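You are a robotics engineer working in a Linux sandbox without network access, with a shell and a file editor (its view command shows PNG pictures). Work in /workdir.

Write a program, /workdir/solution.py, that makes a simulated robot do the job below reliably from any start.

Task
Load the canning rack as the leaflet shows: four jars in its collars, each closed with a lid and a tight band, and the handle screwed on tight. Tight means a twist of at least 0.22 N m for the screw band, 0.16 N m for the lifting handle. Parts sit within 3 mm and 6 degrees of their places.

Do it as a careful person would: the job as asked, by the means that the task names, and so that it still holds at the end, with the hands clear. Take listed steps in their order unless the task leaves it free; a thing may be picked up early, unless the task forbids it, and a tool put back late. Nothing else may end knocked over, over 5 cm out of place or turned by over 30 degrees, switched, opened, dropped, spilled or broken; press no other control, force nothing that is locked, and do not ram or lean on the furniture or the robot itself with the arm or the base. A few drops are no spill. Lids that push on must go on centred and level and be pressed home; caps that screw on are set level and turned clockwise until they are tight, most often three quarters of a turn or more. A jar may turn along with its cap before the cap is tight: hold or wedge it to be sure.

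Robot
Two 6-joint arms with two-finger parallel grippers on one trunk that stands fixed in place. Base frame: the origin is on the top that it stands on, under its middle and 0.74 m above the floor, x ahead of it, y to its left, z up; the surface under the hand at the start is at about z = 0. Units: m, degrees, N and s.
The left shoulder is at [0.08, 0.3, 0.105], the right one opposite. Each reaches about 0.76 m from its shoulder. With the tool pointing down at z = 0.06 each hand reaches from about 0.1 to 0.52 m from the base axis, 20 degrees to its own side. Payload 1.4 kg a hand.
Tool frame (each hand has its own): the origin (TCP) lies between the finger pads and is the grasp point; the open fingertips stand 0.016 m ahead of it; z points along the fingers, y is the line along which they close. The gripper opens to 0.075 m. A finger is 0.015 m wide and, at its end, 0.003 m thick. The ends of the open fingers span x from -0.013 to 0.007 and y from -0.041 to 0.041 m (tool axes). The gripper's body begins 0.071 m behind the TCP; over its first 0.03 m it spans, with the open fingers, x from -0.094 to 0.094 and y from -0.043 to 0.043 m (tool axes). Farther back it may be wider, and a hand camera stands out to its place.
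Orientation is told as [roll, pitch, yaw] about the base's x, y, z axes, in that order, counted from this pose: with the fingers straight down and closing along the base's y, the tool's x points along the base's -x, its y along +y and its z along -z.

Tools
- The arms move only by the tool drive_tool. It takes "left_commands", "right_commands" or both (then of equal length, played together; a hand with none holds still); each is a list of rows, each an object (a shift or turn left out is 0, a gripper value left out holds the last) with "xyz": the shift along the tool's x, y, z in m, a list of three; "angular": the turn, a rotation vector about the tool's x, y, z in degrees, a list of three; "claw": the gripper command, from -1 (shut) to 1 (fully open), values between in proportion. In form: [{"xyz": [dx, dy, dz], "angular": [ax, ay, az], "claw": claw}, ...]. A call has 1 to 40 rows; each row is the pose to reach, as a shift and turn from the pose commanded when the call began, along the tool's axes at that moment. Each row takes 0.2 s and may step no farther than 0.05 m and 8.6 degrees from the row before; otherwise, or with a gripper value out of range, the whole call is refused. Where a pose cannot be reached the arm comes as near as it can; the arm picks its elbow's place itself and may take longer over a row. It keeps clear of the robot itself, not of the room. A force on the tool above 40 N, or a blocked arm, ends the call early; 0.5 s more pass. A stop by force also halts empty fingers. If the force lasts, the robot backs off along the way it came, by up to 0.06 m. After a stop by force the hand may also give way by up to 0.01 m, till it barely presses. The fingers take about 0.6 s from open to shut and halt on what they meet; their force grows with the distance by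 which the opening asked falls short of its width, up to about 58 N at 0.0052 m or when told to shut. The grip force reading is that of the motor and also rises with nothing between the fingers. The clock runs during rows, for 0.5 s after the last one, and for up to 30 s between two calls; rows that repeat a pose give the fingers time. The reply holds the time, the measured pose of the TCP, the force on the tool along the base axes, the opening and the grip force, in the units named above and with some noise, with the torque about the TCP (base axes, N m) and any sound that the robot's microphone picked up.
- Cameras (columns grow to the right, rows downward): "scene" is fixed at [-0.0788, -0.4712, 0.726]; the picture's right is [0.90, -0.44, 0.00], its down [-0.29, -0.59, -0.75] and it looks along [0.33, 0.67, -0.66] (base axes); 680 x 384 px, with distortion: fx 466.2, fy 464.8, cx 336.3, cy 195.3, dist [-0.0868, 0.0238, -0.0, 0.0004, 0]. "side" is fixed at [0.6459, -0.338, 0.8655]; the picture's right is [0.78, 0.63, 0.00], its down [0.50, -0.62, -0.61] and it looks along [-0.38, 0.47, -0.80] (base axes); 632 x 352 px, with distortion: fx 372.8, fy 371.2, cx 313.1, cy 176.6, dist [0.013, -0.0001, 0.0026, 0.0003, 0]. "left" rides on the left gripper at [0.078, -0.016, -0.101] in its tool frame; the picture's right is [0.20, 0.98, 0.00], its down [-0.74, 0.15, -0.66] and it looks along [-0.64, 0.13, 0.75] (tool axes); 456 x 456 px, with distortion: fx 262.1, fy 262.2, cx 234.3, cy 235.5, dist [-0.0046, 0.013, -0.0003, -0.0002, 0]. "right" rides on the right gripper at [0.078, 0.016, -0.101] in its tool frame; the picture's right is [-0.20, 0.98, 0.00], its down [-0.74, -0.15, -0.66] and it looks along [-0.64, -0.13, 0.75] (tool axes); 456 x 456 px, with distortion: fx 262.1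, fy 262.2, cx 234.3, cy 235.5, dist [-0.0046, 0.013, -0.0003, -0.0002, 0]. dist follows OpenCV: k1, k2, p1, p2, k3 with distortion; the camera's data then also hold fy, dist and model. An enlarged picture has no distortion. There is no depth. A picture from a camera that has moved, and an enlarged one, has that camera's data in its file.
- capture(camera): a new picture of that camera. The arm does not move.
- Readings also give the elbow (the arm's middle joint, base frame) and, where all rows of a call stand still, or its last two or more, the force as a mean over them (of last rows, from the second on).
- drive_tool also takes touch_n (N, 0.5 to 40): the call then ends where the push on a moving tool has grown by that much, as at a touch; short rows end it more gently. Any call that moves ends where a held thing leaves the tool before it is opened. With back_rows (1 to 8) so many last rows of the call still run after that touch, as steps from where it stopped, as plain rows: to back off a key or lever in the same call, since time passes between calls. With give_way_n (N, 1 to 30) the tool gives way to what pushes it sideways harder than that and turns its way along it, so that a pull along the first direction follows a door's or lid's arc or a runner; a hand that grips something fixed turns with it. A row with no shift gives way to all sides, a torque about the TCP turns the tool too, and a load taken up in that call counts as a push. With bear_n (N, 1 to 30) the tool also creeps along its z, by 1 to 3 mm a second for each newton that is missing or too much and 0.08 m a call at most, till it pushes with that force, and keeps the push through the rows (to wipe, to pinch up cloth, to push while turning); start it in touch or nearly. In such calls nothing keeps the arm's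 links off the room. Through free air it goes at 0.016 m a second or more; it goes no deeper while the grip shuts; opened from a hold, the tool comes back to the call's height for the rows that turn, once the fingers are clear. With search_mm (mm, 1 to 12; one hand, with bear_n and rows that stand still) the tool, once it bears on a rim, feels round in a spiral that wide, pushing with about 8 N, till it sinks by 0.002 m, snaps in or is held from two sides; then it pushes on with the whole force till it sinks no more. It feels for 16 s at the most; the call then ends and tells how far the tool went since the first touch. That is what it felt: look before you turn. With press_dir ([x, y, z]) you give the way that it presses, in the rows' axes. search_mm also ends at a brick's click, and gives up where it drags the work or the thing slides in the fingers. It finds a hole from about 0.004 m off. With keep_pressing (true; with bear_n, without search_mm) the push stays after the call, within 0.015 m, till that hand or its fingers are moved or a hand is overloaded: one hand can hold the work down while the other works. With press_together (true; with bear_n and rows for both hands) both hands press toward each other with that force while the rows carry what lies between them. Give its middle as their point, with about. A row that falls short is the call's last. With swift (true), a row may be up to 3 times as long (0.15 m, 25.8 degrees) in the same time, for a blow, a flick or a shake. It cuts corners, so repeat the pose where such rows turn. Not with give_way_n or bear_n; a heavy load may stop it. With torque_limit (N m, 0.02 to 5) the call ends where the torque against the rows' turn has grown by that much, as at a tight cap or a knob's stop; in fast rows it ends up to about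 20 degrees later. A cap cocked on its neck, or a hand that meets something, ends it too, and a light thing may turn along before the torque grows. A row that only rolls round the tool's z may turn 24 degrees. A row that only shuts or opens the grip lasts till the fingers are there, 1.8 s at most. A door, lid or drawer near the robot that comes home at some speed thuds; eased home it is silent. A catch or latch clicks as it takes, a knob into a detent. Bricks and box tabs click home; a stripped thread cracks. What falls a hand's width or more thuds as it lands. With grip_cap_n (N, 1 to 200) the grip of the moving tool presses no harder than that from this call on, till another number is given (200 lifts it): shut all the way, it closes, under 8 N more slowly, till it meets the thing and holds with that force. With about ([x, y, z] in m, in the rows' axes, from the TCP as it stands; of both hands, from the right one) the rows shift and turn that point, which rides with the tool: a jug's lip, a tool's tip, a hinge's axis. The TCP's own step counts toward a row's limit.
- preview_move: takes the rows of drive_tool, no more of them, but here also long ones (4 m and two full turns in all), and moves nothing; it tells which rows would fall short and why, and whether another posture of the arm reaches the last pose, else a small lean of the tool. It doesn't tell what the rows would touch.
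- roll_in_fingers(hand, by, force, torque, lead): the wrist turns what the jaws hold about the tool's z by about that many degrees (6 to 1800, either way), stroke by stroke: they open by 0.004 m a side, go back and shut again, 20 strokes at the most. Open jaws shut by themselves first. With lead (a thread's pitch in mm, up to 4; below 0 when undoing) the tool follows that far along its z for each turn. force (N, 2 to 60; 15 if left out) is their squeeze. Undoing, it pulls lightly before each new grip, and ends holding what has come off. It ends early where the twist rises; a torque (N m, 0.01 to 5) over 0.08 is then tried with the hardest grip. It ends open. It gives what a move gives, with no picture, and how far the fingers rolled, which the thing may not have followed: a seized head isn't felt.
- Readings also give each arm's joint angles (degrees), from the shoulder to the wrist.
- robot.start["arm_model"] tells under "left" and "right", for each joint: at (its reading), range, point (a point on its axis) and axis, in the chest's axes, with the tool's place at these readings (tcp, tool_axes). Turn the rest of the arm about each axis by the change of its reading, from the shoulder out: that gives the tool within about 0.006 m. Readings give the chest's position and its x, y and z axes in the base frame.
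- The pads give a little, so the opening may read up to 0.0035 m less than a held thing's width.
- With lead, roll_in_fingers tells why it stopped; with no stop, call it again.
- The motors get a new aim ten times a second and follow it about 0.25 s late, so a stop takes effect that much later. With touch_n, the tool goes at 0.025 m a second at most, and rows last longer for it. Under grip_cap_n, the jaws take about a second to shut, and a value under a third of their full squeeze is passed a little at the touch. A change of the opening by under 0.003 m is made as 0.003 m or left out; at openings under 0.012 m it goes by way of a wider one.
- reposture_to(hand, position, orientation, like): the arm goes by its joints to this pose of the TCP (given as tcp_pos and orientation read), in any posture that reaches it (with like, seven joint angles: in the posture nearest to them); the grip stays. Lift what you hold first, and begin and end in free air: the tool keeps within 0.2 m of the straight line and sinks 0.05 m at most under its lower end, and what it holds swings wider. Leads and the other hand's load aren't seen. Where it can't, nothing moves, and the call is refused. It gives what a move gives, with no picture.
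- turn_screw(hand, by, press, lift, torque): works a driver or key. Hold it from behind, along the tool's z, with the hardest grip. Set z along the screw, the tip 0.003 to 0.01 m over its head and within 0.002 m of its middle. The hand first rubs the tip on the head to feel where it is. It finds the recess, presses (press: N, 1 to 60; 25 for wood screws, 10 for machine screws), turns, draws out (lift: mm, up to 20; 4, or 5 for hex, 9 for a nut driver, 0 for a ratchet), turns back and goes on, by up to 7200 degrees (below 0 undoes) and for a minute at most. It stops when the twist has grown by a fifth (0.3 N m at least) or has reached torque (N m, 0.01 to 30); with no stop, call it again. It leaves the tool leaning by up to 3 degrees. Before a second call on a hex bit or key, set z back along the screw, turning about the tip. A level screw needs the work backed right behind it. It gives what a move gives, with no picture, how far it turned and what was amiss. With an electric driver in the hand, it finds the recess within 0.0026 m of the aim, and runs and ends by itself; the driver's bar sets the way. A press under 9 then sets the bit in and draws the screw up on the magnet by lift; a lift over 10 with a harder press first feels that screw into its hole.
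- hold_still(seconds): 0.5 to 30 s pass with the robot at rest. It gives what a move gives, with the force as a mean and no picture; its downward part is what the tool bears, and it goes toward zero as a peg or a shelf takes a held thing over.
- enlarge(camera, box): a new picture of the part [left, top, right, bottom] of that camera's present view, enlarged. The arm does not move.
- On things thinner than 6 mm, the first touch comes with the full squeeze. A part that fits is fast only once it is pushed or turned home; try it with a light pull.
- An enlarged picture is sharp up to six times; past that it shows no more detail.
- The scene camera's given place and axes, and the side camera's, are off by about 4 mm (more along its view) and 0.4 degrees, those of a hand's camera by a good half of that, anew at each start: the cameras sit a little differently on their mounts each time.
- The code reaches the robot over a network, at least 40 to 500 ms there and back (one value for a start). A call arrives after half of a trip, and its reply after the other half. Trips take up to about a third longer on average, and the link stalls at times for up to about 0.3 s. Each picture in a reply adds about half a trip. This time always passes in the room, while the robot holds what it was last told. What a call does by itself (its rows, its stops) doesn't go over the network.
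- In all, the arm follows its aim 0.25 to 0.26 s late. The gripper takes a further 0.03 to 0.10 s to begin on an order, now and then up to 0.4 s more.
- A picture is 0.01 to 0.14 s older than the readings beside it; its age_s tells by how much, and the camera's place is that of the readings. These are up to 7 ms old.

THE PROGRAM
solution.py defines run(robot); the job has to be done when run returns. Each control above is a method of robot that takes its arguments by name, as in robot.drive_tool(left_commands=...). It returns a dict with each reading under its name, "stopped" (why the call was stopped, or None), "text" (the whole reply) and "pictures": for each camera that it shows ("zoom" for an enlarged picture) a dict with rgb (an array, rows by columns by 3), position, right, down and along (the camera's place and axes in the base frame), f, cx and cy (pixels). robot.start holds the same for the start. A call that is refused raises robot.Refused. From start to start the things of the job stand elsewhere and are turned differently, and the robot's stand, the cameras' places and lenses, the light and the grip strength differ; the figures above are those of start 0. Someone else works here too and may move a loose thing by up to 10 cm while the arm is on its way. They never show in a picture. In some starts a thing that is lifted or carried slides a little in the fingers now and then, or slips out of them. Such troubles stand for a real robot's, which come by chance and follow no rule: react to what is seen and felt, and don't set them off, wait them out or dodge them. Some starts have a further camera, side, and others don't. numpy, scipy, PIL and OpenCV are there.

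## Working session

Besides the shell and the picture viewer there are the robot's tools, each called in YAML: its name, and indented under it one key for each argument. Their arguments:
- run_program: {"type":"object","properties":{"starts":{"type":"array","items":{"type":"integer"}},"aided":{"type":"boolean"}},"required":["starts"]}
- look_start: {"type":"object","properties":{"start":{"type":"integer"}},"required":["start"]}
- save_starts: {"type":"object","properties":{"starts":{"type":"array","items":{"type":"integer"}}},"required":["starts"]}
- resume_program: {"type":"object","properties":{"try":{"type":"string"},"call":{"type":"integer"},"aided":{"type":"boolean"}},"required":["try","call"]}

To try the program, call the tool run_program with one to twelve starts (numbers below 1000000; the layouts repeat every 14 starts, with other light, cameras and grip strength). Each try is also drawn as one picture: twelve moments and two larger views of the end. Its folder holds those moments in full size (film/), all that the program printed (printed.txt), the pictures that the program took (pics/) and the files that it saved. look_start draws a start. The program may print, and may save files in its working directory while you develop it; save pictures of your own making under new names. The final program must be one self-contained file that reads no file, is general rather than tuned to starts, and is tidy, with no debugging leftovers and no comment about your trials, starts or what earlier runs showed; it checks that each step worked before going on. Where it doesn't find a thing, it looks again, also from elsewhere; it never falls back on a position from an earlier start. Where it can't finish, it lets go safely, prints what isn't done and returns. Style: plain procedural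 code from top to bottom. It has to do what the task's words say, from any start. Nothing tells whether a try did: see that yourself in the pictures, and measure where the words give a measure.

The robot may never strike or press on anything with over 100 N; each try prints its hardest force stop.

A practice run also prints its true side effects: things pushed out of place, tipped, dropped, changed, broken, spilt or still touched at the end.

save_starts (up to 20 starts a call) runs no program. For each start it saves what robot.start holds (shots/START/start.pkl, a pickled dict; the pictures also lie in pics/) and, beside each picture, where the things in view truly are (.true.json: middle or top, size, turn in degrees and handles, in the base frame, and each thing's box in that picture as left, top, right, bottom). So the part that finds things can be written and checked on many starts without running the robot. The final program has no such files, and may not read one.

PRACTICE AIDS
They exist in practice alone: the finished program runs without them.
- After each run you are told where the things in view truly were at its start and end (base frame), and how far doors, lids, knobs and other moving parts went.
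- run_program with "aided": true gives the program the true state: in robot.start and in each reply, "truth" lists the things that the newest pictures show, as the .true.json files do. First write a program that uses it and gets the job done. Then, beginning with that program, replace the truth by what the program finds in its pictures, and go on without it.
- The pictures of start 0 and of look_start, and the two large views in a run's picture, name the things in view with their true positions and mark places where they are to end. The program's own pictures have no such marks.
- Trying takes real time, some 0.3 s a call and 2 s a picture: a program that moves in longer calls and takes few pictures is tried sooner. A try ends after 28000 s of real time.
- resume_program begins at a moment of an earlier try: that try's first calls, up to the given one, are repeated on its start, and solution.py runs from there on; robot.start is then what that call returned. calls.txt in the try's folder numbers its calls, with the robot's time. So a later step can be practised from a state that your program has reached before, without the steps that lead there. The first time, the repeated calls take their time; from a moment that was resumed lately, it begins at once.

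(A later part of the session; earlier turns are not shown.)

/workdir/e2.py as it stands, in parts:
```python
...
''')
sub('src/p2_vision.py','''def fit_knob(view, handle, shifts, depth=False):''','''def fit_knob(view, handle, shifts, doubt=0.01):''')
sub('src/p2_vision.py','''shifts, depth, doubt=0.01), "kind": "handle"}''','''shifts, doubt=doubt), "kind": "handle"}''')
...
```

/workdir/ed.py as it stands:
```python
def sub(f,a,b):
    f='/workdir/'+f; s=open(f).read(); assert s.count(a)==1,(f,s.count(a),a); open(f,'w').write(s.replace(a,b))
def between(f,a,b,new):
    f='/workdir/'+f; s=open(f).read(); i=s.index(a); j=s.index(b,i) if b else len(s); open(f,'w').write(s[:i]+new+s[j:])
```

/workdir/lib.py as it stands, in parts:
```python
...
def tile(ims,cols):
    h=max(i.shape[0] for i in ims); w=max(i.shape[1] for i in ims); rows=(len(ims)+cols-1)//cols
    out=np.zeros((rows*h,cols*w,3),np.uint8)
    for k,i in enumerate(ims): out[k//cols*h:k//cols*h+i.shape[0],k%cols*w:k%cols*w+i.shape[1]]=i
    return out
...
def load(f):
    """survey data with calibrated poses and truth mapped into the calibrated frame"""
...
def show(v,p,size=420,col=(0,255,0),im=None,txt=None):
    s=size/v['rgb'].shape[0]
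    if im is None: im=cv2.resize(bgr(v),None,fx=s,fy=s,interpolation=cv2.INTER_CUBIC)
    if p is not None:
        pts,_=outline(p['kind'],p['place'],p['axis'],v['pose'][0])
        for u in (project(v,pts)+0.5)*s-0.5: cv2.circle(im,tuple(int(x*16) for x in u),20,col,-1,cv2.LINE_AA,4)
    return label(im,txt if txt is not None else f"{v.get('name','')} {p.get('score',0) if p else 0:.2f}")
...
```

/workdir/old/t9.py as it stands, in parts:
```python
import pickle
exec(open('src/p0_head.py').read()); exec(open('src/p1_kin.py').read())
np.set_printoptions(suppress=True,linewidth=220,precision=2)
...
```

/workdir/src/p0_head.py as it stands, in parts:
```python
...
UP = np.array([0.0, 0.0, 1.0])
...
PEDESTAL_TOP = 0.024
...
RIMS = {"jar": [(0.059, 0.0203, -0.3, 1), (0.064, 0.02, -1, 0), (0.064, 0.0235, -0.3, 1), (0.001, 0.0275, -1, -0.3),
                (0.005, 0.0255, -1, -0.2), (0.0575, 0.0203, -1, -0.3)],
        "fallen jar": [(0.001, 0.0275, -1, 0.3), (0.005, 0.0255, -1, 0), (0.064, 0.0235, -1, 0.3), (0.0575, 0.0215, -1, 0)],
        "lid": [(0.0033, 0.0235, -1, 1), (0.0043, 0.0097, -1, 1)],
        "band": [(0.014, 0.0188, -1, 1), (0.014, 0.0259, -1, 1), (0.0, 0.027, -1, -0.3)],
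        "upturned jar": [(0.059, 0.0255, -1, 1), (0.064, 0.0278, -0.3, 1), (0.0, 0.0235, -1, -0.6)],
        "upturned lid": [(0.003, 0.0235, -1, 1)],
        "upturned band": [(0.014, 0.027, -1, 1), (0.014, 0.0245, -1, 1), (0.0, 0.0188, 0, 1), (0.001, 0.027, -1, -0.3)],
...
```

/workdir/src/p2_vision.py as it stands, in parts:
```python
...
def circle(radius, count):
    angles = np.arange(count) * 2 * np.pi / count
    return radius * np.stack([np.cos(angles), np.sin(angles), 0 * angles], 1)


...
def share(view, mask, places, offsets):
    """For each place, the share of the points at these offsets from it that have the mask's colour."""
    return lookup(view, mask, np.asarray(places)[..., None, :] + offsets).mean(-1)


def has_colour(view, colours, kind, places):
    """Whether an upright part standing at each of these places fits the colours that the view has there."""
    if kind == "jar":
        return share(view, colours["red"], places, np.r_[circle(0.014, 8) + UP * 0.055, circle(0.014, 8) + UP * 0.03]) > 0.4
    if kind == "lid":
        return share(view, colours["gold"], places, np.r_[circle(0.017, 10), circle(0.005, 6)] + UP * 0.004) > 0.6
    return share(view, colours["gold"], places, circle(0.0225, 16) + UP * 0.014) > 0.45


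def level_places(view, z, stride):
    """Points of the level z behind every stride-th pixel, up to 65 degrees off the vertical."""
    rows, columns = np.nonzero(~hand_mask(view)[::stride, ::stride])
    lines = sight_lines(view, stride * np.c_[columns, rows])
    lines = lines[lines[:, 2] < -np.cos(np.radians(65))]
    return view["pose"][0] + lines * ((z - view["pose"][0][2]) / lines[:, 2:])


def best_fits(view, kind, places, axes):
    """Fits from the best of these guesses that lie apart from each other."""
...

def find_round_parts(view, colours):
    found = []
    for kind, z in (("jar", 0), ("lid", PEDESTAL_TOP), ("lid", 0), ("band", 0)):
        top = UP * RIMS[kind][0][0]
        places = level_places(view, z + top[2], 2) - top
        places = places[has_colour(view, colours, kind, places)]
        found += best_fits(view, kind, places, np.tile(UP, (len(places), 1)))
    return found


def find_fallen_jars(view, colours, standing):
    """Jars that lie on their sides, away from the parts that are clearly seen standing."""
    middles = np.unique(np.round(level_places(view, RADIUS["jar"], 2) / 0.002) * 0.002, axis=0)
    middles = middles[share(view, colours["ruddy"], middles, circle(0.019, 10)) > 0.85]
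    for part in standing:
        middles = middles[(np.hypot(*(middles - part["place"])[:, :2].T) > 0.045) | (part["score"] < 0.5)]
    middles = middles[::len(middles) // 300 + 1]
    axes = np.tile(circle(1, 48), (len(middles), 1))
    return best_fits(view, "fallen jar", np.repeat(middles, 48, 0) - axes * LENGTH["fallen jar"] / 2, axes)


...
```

View /workdir/runs/043_start38/film.png

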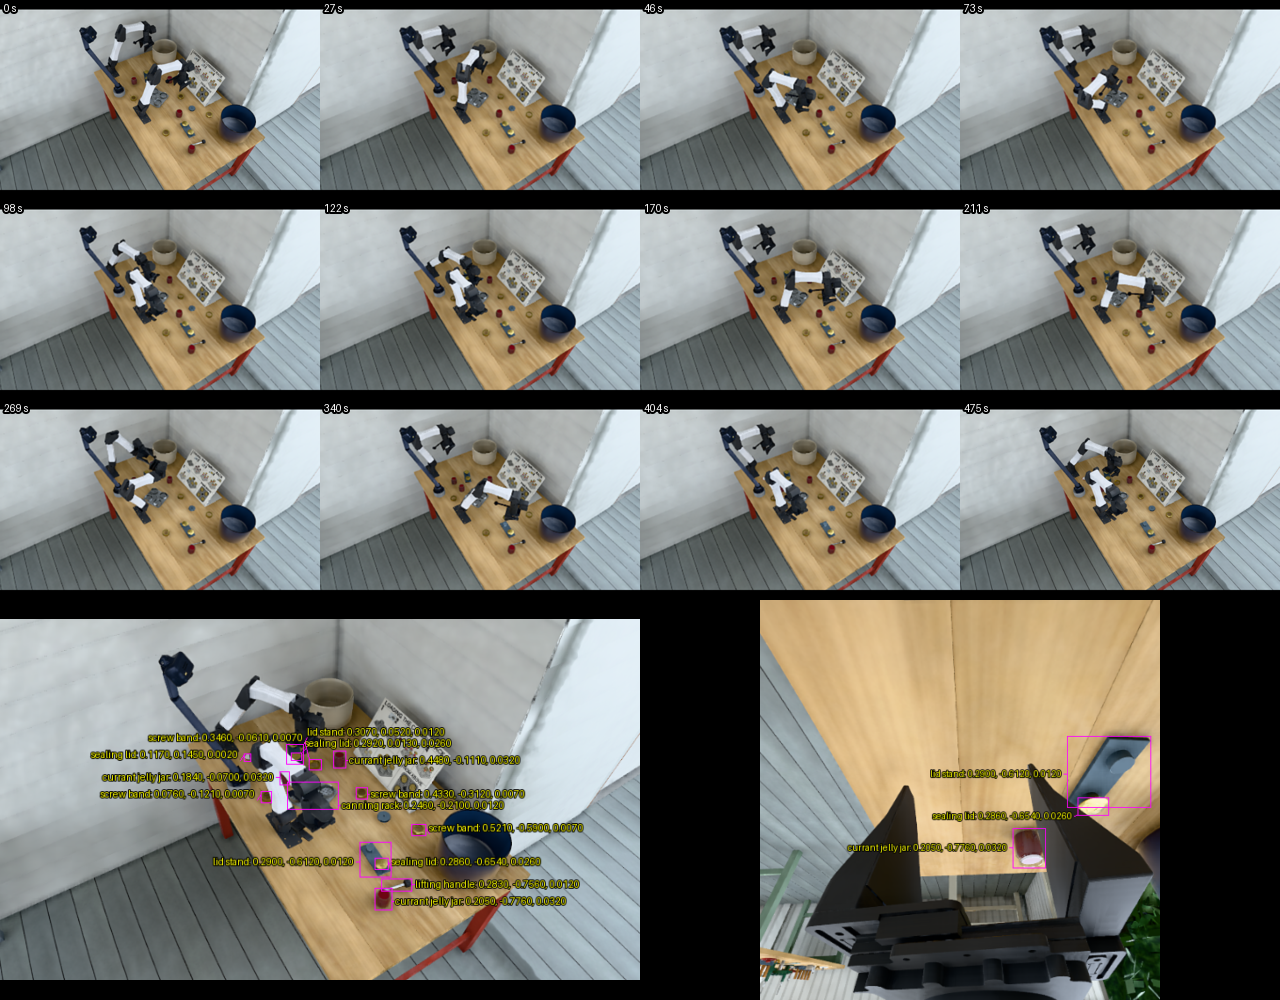

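```bash
cd /workdir; python3 - <<'E'
from lib import *
ims=[]
for f in sorted(glob.glob('runs/043_start38/views/*')):
    v=pickle.load(open(f,'rb')); n=int(f.split('/')[-1][:4])
    if n in(112,122,156,192): ims.append(show(v,v['part'],txt=f"{n} {v['part']['kind']}"))
    if n in(175,206): ims.append(show(v,None,txt=str(n)))
cv2.imwrite('tmp/a.png',tile(ims,3))
E
```

```text
(no output)
```

View /workdir/tmp/a.png

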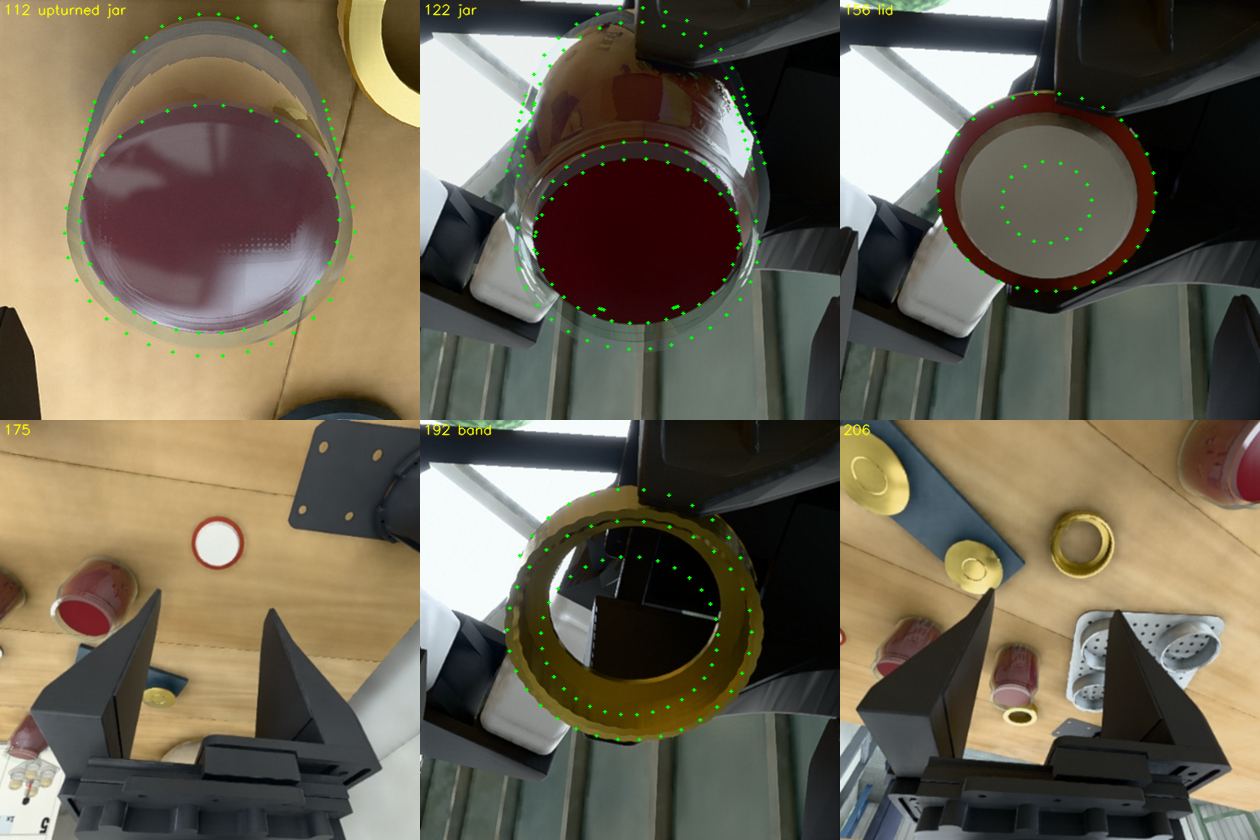

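```bash
cd /workdir; python3 - <<'E'
from ed import *
f='src/p0_head.py'
sub(f,'''"upturned lid": [(0.003, 0.0235, -1, 1)]''','''"upturned lid": [(0.002, 0.0235, -1, 1), (0.003, 0.0195, -1, 1)]''')
f='src/p2_vision.py'
between(f,'def has_colour','def level_places','''def has_colour(view, colours, kind, places):
    """Whether a standing part of this kind at each of these places fits the colours that the view has there."""
    return np.all([share(view, colours[name], places, np.concatenate([circle(radius, 8) + UP * z for radius, z in rings])) > least
                   for name, rings, least in COLOURS[kind]], 0)


''')
between(f,'def find_round_parts','def find_fallen_jars','''def find_round_parts(view, colours, kinds):
    found = []
    for kind, z in [(kind, 0) for kind in kinds] + [("lid", PEDESTAL_TOP)] * ("lid" in kinds):
        top = UP * RIMS[kind][0][0]
        places = level_places(view, z + top[2], 2) - top
        places = places[has_colour(view, colours, kind, places)]
        found += best_fits(view, kind, places, np.tile(UP, (len(places), 1)))
    return found


''')
open('src/p0_head.py','a').write('''
# The colours of standing parts: the colour, the rings (radius, height) that show it, and its least share of them.
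COLOURS = {"jar": [("red", [(0.014, 0.055), (0.014, 0.03)], 0.4)],
           "lid": [("gold", [(0.018, 0.004), (0.015, 0.004), (0.005, 0.004)], 0.6)],
           "band": [("gold", [(0.022, 0.014), (0.023, 0.014)], 0.45)],
           "upturned jar": [("ruddy", [(0.021, 0.059), (0.012, 0.059)], 0.5)],
           "upturned lid": [("grey", [(0.014, 0.004), (0.006, 0.004)], 0.8), ("ruddy", [(0.0218, 0.002)], 0.6)],
           "upturned band": [("gold", [(0.0255, 0.014), (0.023, 0.005)], 0.45)]}
''')
E
cat t34.py | head -50; grep -n "find_round_parts" src/*.py
```

```text
from lib import *
import time
from multiprocessing import Pool
NAME={'jar':'currant jelly jar','lid':'sealing lid','band':'screw band','handle':'lifting handle'}
def centre(p): return p['place']+p['axis']*(.055 if p['kind']=='handle' else 0)
def job(f):
    D=load(f); B={h:bench_chroma([v for v in D['views'] if v['hand']==h]) for h in HANDS}; out=[]
    T=[t for v in D['views']+D['close'] for t in v['truth']]; t0=time.time()
    for i,v in enumerate(D['views']+D['close']):
        if v.get('zoom'): continue
        c=colours_of(v,B[v['hand']])
        for p in find_round_parts(v,c)+find_handle(v,c):
            t=min([t for t in T if t['name']==NAME[p['kind']]],key=lambda t:np.hypot(*(t['c']-centre(p))[:2]))
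            d=centre(p)-v['pose'][0]
            out.append(dict(p,f=f,i=i,close=i>=len(D['views']),err=np.hypot(*(t['c']-centre(p))[:2]),t=tuple(t['centre']),off=np.degrees(np.arctan2(np.hypot(*d[:2]),-d[2]))))
    return out,(time.time()-t0)/33
if __name__=='__main__':
    R=Pool(os.cpu_count()).map(job,FILES) if (os:=__import__('os')) else 0
    print([round(r[1],1) for r in R]); O=sum([r[0] for r in R],[]); pickle.dump(O,open('tmp/det.pkl','wb'))
    for k in NAME:
        good=[o for o in O if o['kind']==k and o['err']<0.012]; bad=[o for o in O if o['kind']==k and o['err']>=0.012]
        best={}
        for o in good:
            if not o['close']: key=(o['f'],tuple(np.round(np.array(o['t'][:2])/.02))); best[key]=max(best.get(key,0),o['score'])
        print(k,'survey things',len(best),'lowest best',np.sort(list(best.values()))[:8].round(2),'close',len([o for o in good if o['close']]),'err50/90/max',np.percentile([o['err']*1000 for o in good],[50,90,100]).round(1))
        print('   false',len(bad),np.sort([o['score'] for o in bad])[::-1][:14].round(2))
src/p2_vision.py:403:def find_round_parts(view, colours, kinds):
src/p4_map.py:98:    standing = find_round_parts(view, colours)
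```

```bash
cd /workdir && wc -l src/*.py && cat src/p0_head.py src/p4_map.py
```

```text
    96 src/p0_head.py
   108 src/p1_kin.py
   446 src/p2_vision.py
   149 src/p3_motion.py
   291 src/p4_map.py
    97 src/p5_calib.py
   142 src/p6_survey.py
   397 src/p7_carry.py
   103 src/p7b_pass.py
   261 src/p8_screw.py
    70 src/p9_run.py
  2160 total
"""Loads the canning rack as its leaflet shows: jars, lids, screw bands, then the lifting handle.

Units are metres and radians unless a name says otherwise. A pose is a pair (position, axes), the
axes being the columns of a rotation matrix. "Read" poses are those that the motors report; all
others are true poses, got from the read ones through a calibration on the rack's hole pattern.
"""
from itertools import combinations, product

import cv2
import numpy as np
from scipy import ndimage
from scipy.optimize import least_squares, linear_sum_assignment
from scipy.spatial import cKDTree
from scipy.spatial.transform import Rotation

# The robot.
HANDS = ("left", "right")
SIDE = {"left": 1, "right": -1}
BASE_X, BASE_Y = 0.06, 0.3
SHOULDER_OUT, SHOULDER_UP = 0.02, 0.105
UPPER_ARM, FOREARM, WRIST_LINK = 0.264, 0.25224, 0.0741
ELBOW_KINK = np.arctan2(0.06, 0.245)
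WRIST_TO_TCP = np.array([0.044, 0.0, 0.1662])
JOINT_LOW = np.radians([-140, -42, 2, -88, -88, -118])  # a shoulder folded farther back falls over in its play
JOINT_HIGH = np.radians([140, 118, 175, 88, 88, 118])
JOINT_STIFFNESS = np.array([160, 200, 160, 14, 12, 8.0])
SAG = np.radians([0, 1.3, 0.3, 0, 0, 0])  # how far each joint gives unread, per metre of reach
TOOL_DOWN = np.diag([-1.0, 1.0, -1.0])
CAMERA_PLACE = np.array([0.0782, -0.0162, -0.1006])
CAMERA_RIGHT = np.array([0.203, 0.9792, 0.0])
CAMERA_ALONG = np.array([-0.6425, 0.1331, 0.7546])
OPENING = 0.075
FEET = np.array([[BASE_X, side * BASE_Y + y, 0, 0.06] for side in (-1, 1) for y in (-0.07, 0, 0.07)])  # balls
UP = np.array([0.0, 0.0, 1.0])
FINGER_CORNERS = np.array([[x, y, z] for x, thick, z in (
    (0.007, 0.003, 0.016), (-0.008, 0.003, 0.016), (0.007, 0.031, -0.06), (-0.096, 0.031, -0.058)) for y in (0, thick)])

# The rack and its parts.
HOLE_PITCH, HOLE_ROWS = 0.01262, 12
PLATE_TOP, PLATE_HALF = 0.005, 0.085
COLLAR_OFFSET, COLLAR_INNER, COLLAR_OUTER, COLLAR_TOP = 0.0458, 0.0285, 0.031, 0.0245
BOSS_RADIUS, STUD_TOP = 0.01, 0.023
PEDESTAL_TOP = 0.024
RADIUS = {"collar": 0.033, "jar": 0.028, "lid": 0.0235, "band": 0.027, "fallen jar": 0.04}
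HEIGHT = {"collar": 0.025, "jar": 0.064, "lid": 0.004, "band": 0.014, "fallen jar": 0.028}  # over the foot's middle
LENGTH = {"handle": 0.11, "fallen jar": 0.064}  # of the things that lie
SEAT = {"collar": 0.0, "jar": 0.004, "lid": 0.066, "band": 0.057, "handle": 0.012}  # height of the foot when in place
THREAD_TRAVEL = 0.005
LEAST_SCORE = {"jar": 0.3, "lid": 0.45, "band": 0.4, "handle": 0.33, "fallen jar": 0.35}

# How each part is held: how high up on it, how far ahead of the TCP, the opening beforehand, force, width.
GRIPS = {"jar": {"height": 0.04, "ahead": 0.005, "opening": 0.075, "force": 25, "width": 0.0555},
         "lid": {"height": 0.002, "ahead": 0.0105, "opening": 0.066, "force": 12, "width": 0.0455},
         "band": {"height": 0.007, "ahead": 0.0095, "opening": 0.072, "force": 25, "width": 0.053},
         "handle": {"height": 0.037, "ahead": 0.006, "opening": 0.03, "force": 30, "width": 0.009},
         "knob": {"height": 0.097, "ahead": 0.001, "opening": 0.056, "force": 30, "width": 0.029}}
GRIPS["fallen jar"] = GRIPS["jar"]
HOVER = {"jar": 0.135, "lid": 0.118, "band": 0.118, "handle": 0.118, "fallen jar": 0.125}  # the TCP's height above it

# A part that has slipped from the fingers may land upside down.
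TURNED = {}
for name in ("jar", "lid", "band"):
    TURNED[name], TURNED["upturned " + name] = "upturned " + name, name
    for table in (RADIUS, HEIGHT, LEAST_SCORE, GRIPS, HOVER):
        table["upturned " + name] = table[name]
HANDLE_LENGTH, KNOB_MIDDLE, KNOB_RADIUS = LENGTH["handle"], 0.013, 0.015

# Each part is round about an axis. Its rims: height, radius, and the range of the cosine to the line of
# sight within which the rim shows. Its flanks: height and radius at both ends.
RIMS = {"jar": [(0.059, 0.0203, -0.3, 1), (0.064, 0.02, -1, 0), (0.064, 0.0235, -0.3, 1), (0.001, 0.0275, -1, -0.3),
                (0.005, 0.0255, -1, -0.2), (0.0575, 0.0203, -1, -0.3)],
        "fallen jar": [(0.001, 0.0275, -1, 0.3), (0.005, 0.0255, -1, 0), (0.064, 0.0235, -1, 0.3), (0.0575, 0.0215, -1, 0)],
        "lid": [(0.0033, 0.0235, -1, 1), (0.0043, 0.0097, -1, 1)],
        "band": [(0.014, 0.0188, -1, 1), (0.014, 0.0259, -1, 1), (0.0, 0.027, -1, -0.3)],
        "upturned jar": [(0.059, 0.0255, -1, 1), (0.064, 0.0278, -0.3, 1), (0.0, 0.0235, -1, -0.6)],
        "upturned lid": [(0.002, 0.0235, -1, 1), (0.003, 0.0195, -1, 1)],
        "upturned band": [(0.014, 0.027, -1, 1), (0.014, 0.0245, -1, 1), (0.0, 0.0188, 0, 1), (0.001, 0.027, -1, -0.3)],
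        "collar": [(COLLAR_TOP, COLLAR_INNER, -1, 1), (COLLAR_TOP, COLLAR_OUTER, -1, 1)],
        "handle": [(0.0, 0.009, -1, 0), (0.014, 0.009, -1, 0), (0.11, 0.008, -1, 0)],
        "knob": [(0.0905, 0.0147, -1, 0), (0.103, 0.0147, 0, 1), (0.11, 0.0093, -1, 1)],
        "socket": [(0.0, 0.009, -1, 0), (0.014, 0.009, -1, 0.6), (0.014, 0.005, -1, 0)]}
FLANKS = {"jar": [(0.006, 0.028, 0.046, 0.028), (0.008, 0.0255, 0.045, 0.0255), (0.049, 0.025, 0.054, 0.0215)],
          "socket": [(0.001, 0.009, 0.013, 0.009), (0.018, 0.005, 0.05, 0.005)],
          "handle": [(0.001, 0.009, 0.013, 0.009), (0.018, 0.005, 0.08, 0.005), (0.085, 0.009, 0.0905, 0.0147),
                     (0.0915, 0.0147, 0.1025, 0.0147), (0.1035, 0.0147, 0.109, 0.009)]}
FLANKS["fallen jar"] = FLANKS["jar"]
FLANKS["upturned jar"] = [(0.018, 0.028, 0.058, 0.028)]


# The colours of standing parts: the colour, the rings (radius, height) that show it, and its least share of them.
COLOURS = {"jar": [("red", [(0.014, 0.055), (0.014, 0.03)], 0.4)],
           "lid": [("gold", [(0.018, 0.004), (0.015, 0.004), (0.005, 0.004)], 0.6)],
           "band": [("gold", [(0.022, 0.014), (0.023, 0.014)], 0.45)],
           "upturned jar": [("ruddy", [(0.021, 0.059), (0.012, 0.059)], 0.5)],
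           "upturned lid": [("grey", [(0.014, 0.004), (0.006, 0.004)], 0.8), ("ruddy", [(0.0218, 0.002)], 0.6)],
           "upturned band": [("gold", [(0.0255, 0.014), (0.023, 0.005)], 0.45)]}


# ---------------------------------------------------------------- what stands where

MAP_STEP = 0.005
MAP_GRID = level_grid([0.3, 0, 0], 1.05, MAP_STEP)[100:-100]
POT_OVERHANG, POT_HEIGHT = 0.035, 0.168  # a pot's rim stands out over the patch of bench that it covers
WALL_GAP = 0.06  # a wall may stand this far beyond either end of the bench


def map_value(layer, points):
    cells = (np.asarray(points)[..., :2] - MAP_GRID[0, 0, :2]) / MAP_STEP
    return ndimage.map_coordinates(layer, np.moveaxis(cells, -1, 0), order=1, mode="nearest")


def distance_to(cells):
    return MAP_STEP * ndimage.distance_transform_edt(~cells) if cells.any() else np.ones(cells.shape)


def bare_cells(view, colours):
    """The map's cells in which this view sees the bare bench."""
    sight = MAP_GRID - view["pose"][0]
    steep = np.hypot(sight[..., 0], sight[..., 1]) < np.tan(np.radians(66)) * view["pose"][0][2]
    return steep & lookup(view, ndimage.binary_opening(colours["wood"], iterations=2), MAP_GRID)


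def draw_map(world):
    """Distances to tall and to low obstacles, and to pots.

    Tall is what lies off the bench or covers much of it; if it is on the bench and narrow, it may be a pot.
    """
    labels = ndimage.label(world["bare"])[0]
    sizes = np.bincount(labels.ravel())[labels] * world["bare"]
    bench = np.zeros(labels.shape, np.uint8)
    cv2.fillConvexPoly(bench, cv2.convexHull(np.argwhere(sizes > 0.1 * sizes.max())[:, ::-1].astype(np.int32)), 1)
    own = np.zeros(labels.shape, bool)
    for centre in [arm_base(hand) for hand in HANDS] + [np.zeros(3)]:
        own |= np.linalg.norm(MAP_GRID - centre, axis=2) < 0.13
    covered = (sizes < 40) & ~own
    if world["rack"] is None:
        covered &= bench == 0
    else:
        covered &= np.abs((MAP_GRID - world["rack"][0]) @ world["rack"][1]).max(2) > PLATE_HALF + 0.015
    to_bulk = distance_to(distance_to(~covered) > 0.06)
    tall = covered & (to_bulk < 0.085)
    for part in world["parts"]:
        near = np.linalg.norm(MAP_GRID - at_height(middle_of(part), 0), axis=2) < (0.065 if part["kind"] == "handle" else 0.04)
        tall &= ~near | (to_bulk < 0.055)
        covered &= ~near | (part["kind"] == "lid")
    world["to_tall"] = distance_to(tall) - distance_to(~tall)
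    world["to_low"] = distance_to(ndimage.binary_opening(covered, iterations=2))
    standing = ndimage.binary_opening(tall & (bench > 0), iterations=6)
    wide = ndimage.binary_opening(standing, np.ones((1, int(0.35 / MAP_STEP))))
    world["to_pot"] = distance_to(standing & (distance_to(wide) > 0.07)) - POT_OVERHANG
    world["walls"] = MAP_GRID[bench > 0, 1].min(initial=0) - WALL_GAP, MAP_GRID[bench > 0, 1].max(initial=0) + WALL_GAP


def middle_of(part):
    return part["place"] + part["axis"] * LENGTH.get(part["kind"], 0) / 2


def apart(a, b):
    return np.hypot(*(np.asarray(a) - b)[:2])


def over_rack(world, point, margin=0.0):
    return np.abs(((point - world["rack"][0]) @ world["rack"][1])[:2]).max() < PLATE_HALF + margin


def clashes(a, b):
    """Whether two sightings must be of one and the same thing."""
    kinds = {a["kind"], b["kind"]}
    return apart(middle_of(a), middle_of(b)) < (0.04 if "handle" not in kinds or len(kinds) == 1 else 0.025)


def is_gone(view, colours, part):
    """Whether the view shows the part's place well, and no such part in it."""
    around = part["place"] + circle(0.03, 8) + UP * 0.02
    if np.linalg.norm(part["place"] - view["pose"][0]) > 0.36 or not lookup(view, ~hand_mask(view), around).all():
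        return False
    if part["kind"] in LENGTH:
        along = np.linspace(0, LENGTH[part["kind"]], 8)[:, None] * part["axis"]
        return share(view, colours["wood"], part["place"], along) > 0.6
    top = circle(RADIUS[part["kind"]] - 0.005, 12) + UP * 0.8 * HEIGHT[part["kind"]]
    other = colours["wood"] | colours["grey"] if part["kind"] == "lid" else colours["wood"]
    return share(view, other, part["place"], top) > 0.8 and not has_colour(view, colours, part["kind"], part["place"])


def colours_in(world, view):
    return colours_of(view, world["chroma"][view["hand"]])


def note_parts(world, view):
    """Bring the list of loose parts up to date with what this view shows."""
    colours = colours_in(world, view)
    parts = [part for part in world["parts"] if not is_gone(view, colours, part)]
    eye = view["pose"][0]
    standing = find_round_parts(view, colours)
    for part in standing + find_fallen_jars(view, colours, standing) + find_handle(view, colours):
        middle = middle_of(part)
        behind_load = any(top != "collar" for top in world["load"]) and over_rack(
            world, middle + (eye - middle) * (0.07 - middle[2]) / (eye[2] - middle[2]), 0.01)
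        bench_around = map_value(world["bare"] * 1.0, middle + circle(0.05, 24)).mean()
        if over_rack(world, middle) or behind_load or bench_around < (0.4 if part["kind"] == "lid" else 0.25):
            continue
        unusual = part["kind"] == "fallen jar" or (part["kind"] == "lid" and middle[2] < PEDESTAL_TOP / 2)
        part["merit"] = part["score"] * min(1, 0.3 / np.linalg.norm(middle - eye)) * (0.85 if unusual else 1)
        if all(part["merit"] > other["merit"] for other in parts if clashes(part, other)):
            parts = [other for other in parts if not clashes(part, other)] + [part]
    world["parts"] = parts


def note_bench(world, view):
    world["bare"] |= bare_cells(view, colours_in(world, view))


def forget(world, part):
    world["parts"] = [other for other in world["parts"] if other is not part]


def slot_foot(world, slot, kind):
    return collar_places(world["rack"])[slot] + UP * SEAT[kind]


# ---------------------------------------------------------------- keeping clear

def hand_balls(hand, opening):
    """Balls (x, y, z, radius) that cover the hand, in the tool frame."""
    balls = [[x, y, -0.076, 0.017] for x in (-0.084, -0.046, -0.008) for y in (-0.032, 0, 0.032)]
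    balls += [[-0.044, 0, z, 0.032] for z in (-0.11, -0.15, -0.19)]
    balls += [[0.076, -0.016 * SIDE[hand], -0.108, 0.024], [0.04, 0, -0.125, 0.02], [0.0, 0, -0.125, 0.02]]
    for part in np.linspace(0, 1, 7):
        radius = 0.002 + 0.012 * part
        for x in np.linspace(-0.006 - 0.078 * part, 0.007 - radius, 2 + int(3 * part)):
            balls += [[x, side * (opening / 2 + radius), 0.014 - 0.072 * part, radius] for side in (-1, 1)]
    return np.array(balls)


def part_balls(part):
    """Balls that cover the underside of a part."""
    if part["kind"] == "handle":
        return np.array([[*(part["place"] + part["axis"] * along), radius] for along, radius in
                         ((0.007, 0.01), (0.03, 0.006), (0.05, 0.006), (0.07, 0.006), (0.097, 0.016))])
    across = unit(np.cross(part["axis"], [0, 1, 0.01]))
    frame = np.array([across, np.cross(part["axis"], across), part["axis"]])
    return np.c_[part["place"] + (circle(RADIUS[part["kind"]] - 0.006, 8) + UP * 0.006) @ frame, np.full(8, 0.006)]


def moved_part(pose, part):
    return {**part, "place": pose[0] + pose[1] @ part["place"], "axis": pose[1] @ part["axis"]}


def tool_balls(arm, opening=None, held=None):
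    balls = hand_balls(arm["hand"], reading(arm, "gripper_width") if opening is None else opening)
    held = held or arm["held"]
    return balls if held is None else np.r_[balls, part_balls(held)]


def arm_balls(arm, q, balls):
    """The tool's balls, then the wrist motor's, then eight for the arm's links, in the base frame."""
    hand = arm["hand"]
    position, axes = true_pose(hand, arm["errors"], forward(hand, q))
    q = q + arm["errors"][:6]
    wrist = position - axes @ WRIST_TO_TCP
    motor = wrist + axes @ turn(-UP * q[5]) @ [-0.052, 0, -0.016]
    swing = turn(UP * q[0])
    shoulder = arm_base(hand) + arm["errors"][8:11] + swing @ [SHOULDER_OUT, 0, SHOULDER_UP]
    elbow = shoulder + swing @ [np.sin(q[1]), 0, np.cos(q[1])] * UPPER_ARM
    knuckle = wrist - swing @ [np.sin(q[1:4].sum()), 0, np.cos(q[1:4].sum())] * WRIST_LINK
    links = np.r_[np.linspace(knuckle, elbow, 4), np.linspace(elbow, shoulder, 5)[1:]]
    return np.r_[np.c_[position + balls[:, :3] @ axes.T, balls[:, 3]], [[*motor, 0.048]], np.c_[links, np.full(8, 0.048)]]


def other_arm(world, arm):
    return world["arms"]["left" if arm["hand"] == "right" else "right"]


def obstacles_for(world, arm, spare=None, parked=False):
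    """Posts (x, y, radius, top) for all but what stands at the point spare, and the other arm's balls."""
    posts = [[0, 0, 0.05, 1]] + [[*arm_base(hand)[:2], 0.05, 0.15] for hand in HANDS]
    for part in world["parts"]:
        if spare is not None and apart(middle_of(part), spare) < 0.025:
            continue
        if part["kind"] == "handle":
            posts += [[x, y, radius, z + radius] for x, y, z, radius in part_balls(part)]
        else:
            posts.append([*middle_of(part)[:2], RADIUS[part["kind"]], part["place"][2] + HEIGHT[part["kind"]]])
    if world["rack"] is not None:
        tall = SEAT["handle"] + HANDLE_LENGTH + THREAD_TRAVEL
        rack = [[*world["rack"][0][:2], 0.016, tall if world["handle_on"] else STUD_TOP]]
        for place, top in zip(collar_places(world["rack"]), world["load"]):
            rack += [[*place[:2], 0.046, PLATE_TOP], [*place[:2], RADIUS["collar"], HEIGHT["collar"]],
                     [*place[:2], RADIUS["jar"], SEAT[top] + HEIGHT[top]]]
        posts += [post for post in rack if spare is None or apart(post[:2], spare[:2]) > 0.02]
    other = other_arm(world, arm)
    q = joints_for(other, parking_pose(world, other)) if parked else joints_now(other)
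    return np.array(posts), arm_balls(other, q, tool_balls(other))


def ball_gap(a, b):
    return (np.linalg.norm(a[:, None, :3] - b[:, :3], axis=2) - a[:, None, 3] - b[:, 3]).min()


def outside(out, up):
    """The distance from a block, for points that far out from its side and up from its top."""
    return np.hypot(np.maximum(out, 0), np.maximum(up, 0)) + np.minimum(np.maximum(out, up), 0)


def gaps(world, obstacles, balls):
    """The least gaps to the things near by, to the tall things, to the pots, and those that hem the arm in."""
    posts, other = obstacles
    hand, radius = balls[:-8, :3], balls[:-8, 3]
    out = np.linalg.norm(hand[:, None, :2] - posts[:, :2], axis=2) - posts[:, 2]
    to_posts = outside(out, hand[:, 2:] - posts[:, 3]).min(1)
    to_low = np.maximum(map_value(world["to_low"], hand), hand[:, 2] - 0.008) + 0.005
    to_pot = outside(map_value(world["to_pot"], hand), hand[:, 2] - POT_HEIGHT)
    to_walls = np.minimum(balls[-8:, 1] - world["walls"][0], world["walls"][1] - balls[-8:, 1]) - balls[-8:, 3]
    hemmed = min(ball_gap(balls, other) - 0.015, ball_gap(balls[:-9], np.r_[balls[-4:], FEET]), to_walls.min())
    return *((each - radius).min() for each in (np.minimum(to_posts, to_low), map_value(world["to_tall"], hand), to_pot)), hemmed


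def crowding(world, obstacles, balls):
    """A cost that is zero with room to spare and about four at a touch."""
    near, tall, pot, hemmed = gaps(world, obstacles, balls)
    return (4 * max(1 - near / 0.012, 0) ** 2 + 4 * max(1 - hemmed / 0.015, 0) ** 2
            + 2 * max(1 - tall / 0.04, 0) + 3 * max(1 - tall / 0.012, 0) + 2.5 * np.clip(1 - pot / 0.015, 0, 2.5))


def stance(hand, swing, radius, z, lean):
    """A pose given by the degrees that the arm swings outward, its distance from the base, height and lean."""
    direction = SIDE[hand] * np.radians(swing)
    return (arm_base(hand) + [radius * np.cos(direction), radius * np.sin(direction), z],
            tool_axes(direction, np.radians(lean)))


def drawn_in(arm, pose, radius, z):
    """The pose drawn in to at most that radius and raised to at least that height."""
    direction, distance = bearing(arm["hand"], pose[0])
    position = pose[0] - max(distance - radius, 0) * np.array([np.cos(direction), np.sin(direction), 0])
    return within_reach(arm, (at_height(position, max(position[2], z)), pose[1]))


def go_to(world, arm, pose, opening=None):
    """Move to a pose in free air by the clearest of a few ways. Returns whether the held part was lost."""
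    obstacles, balls = obstacles_for(world, arm), tool_balls(arm, opening)
    start, goal = joints_now(arm), joints_for(arm, pose)
    ways = [[goal]]
    for radius, z in ((0.3, 0.15), (0.22, 0.17)):
        first, last = (joints_for(arm, drawn_in(arm, each, radius, z)) for each in (tcp_pose(arm), pose))
        ways += [[first, goal], [last, goal], [first, last, goal]]
    first, last = (np.clip(q + np.radians([0, -8, -12, 12, 0, 0]), JOINT_LOW + 0.05, JOINT_HIGH - 0.05) for q in (start, goal))
    ways += [[first, goal], [last, goal], [first, last, goal]]

    def cost(way):
        path = joint_path([start] + way, np.radians(4))
        places = [arm_balls(arm, q, balls) for q in path]
        lengths = [np.linalg.norm(b[:, :3] - a[:, :3], axis=1).max() for a, b in zip(places, places[1:])]
        costs = [crowding(world, obstacles, each) + 20 * max(0.085 - (each[:-8, 2] - each[:-8, 3]).min(), 0) for each in places]
        return np.dot(lengths, 0.5 + np.add(costs[1:], costs[:-1]) / 2) + 0.3 * max(costs) + 100 * (min(map(joint_room, way)) < 0)

    claw = None if opening is None else claw_for(opening)
    stopped = follow(arm, min(ways, key=cost), 0.03 if arm["held"] else 0.04, claw)
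    lost = arm["held"] is not None and not holds(arm)
    if stopped and not lost:
        world["failed"].append(pose)
        raise RuntimeError(f"the {arm['hand']} arm was stopped on its way ({stopped})")
    return lost


def over_bench(world, arm, pose):
    """Whether the hand at this pose is well clear of the walls and of all else that is tall."""
    balls = arm_balls(arm, joints_for(arm, pose), tool_balls(arm))[:-8]
    return (map_value(world["to_tall"], balls[:, :3]) - balls[:, 3]).min() > 0.015


def parking_pose(world, arm):
    """The arm drawn in and swung outward as far as there is room."""
    poses = [stance(arm["hand"], swing, 0.16, 0.17, 10) for swing in (80, 65, 50, 35, 20, 0)]
    return next((pose for pose in poses if over_bench(world, arm, pose)), poses[-1])


def park(world, arm):
    pose = parking_pose(world, arm)
    if np.linalg.norm(tcp_pose(arm)[0] - pose[0]) > 0.05:
        go_to(world, arm, pose)


def travel(world, arm, pose, opening=None):
    """Park the other arm, then go to a pose."""
    park(world, other_arm(world, arm))
    return go_to(world, arm, pose, opening)
```

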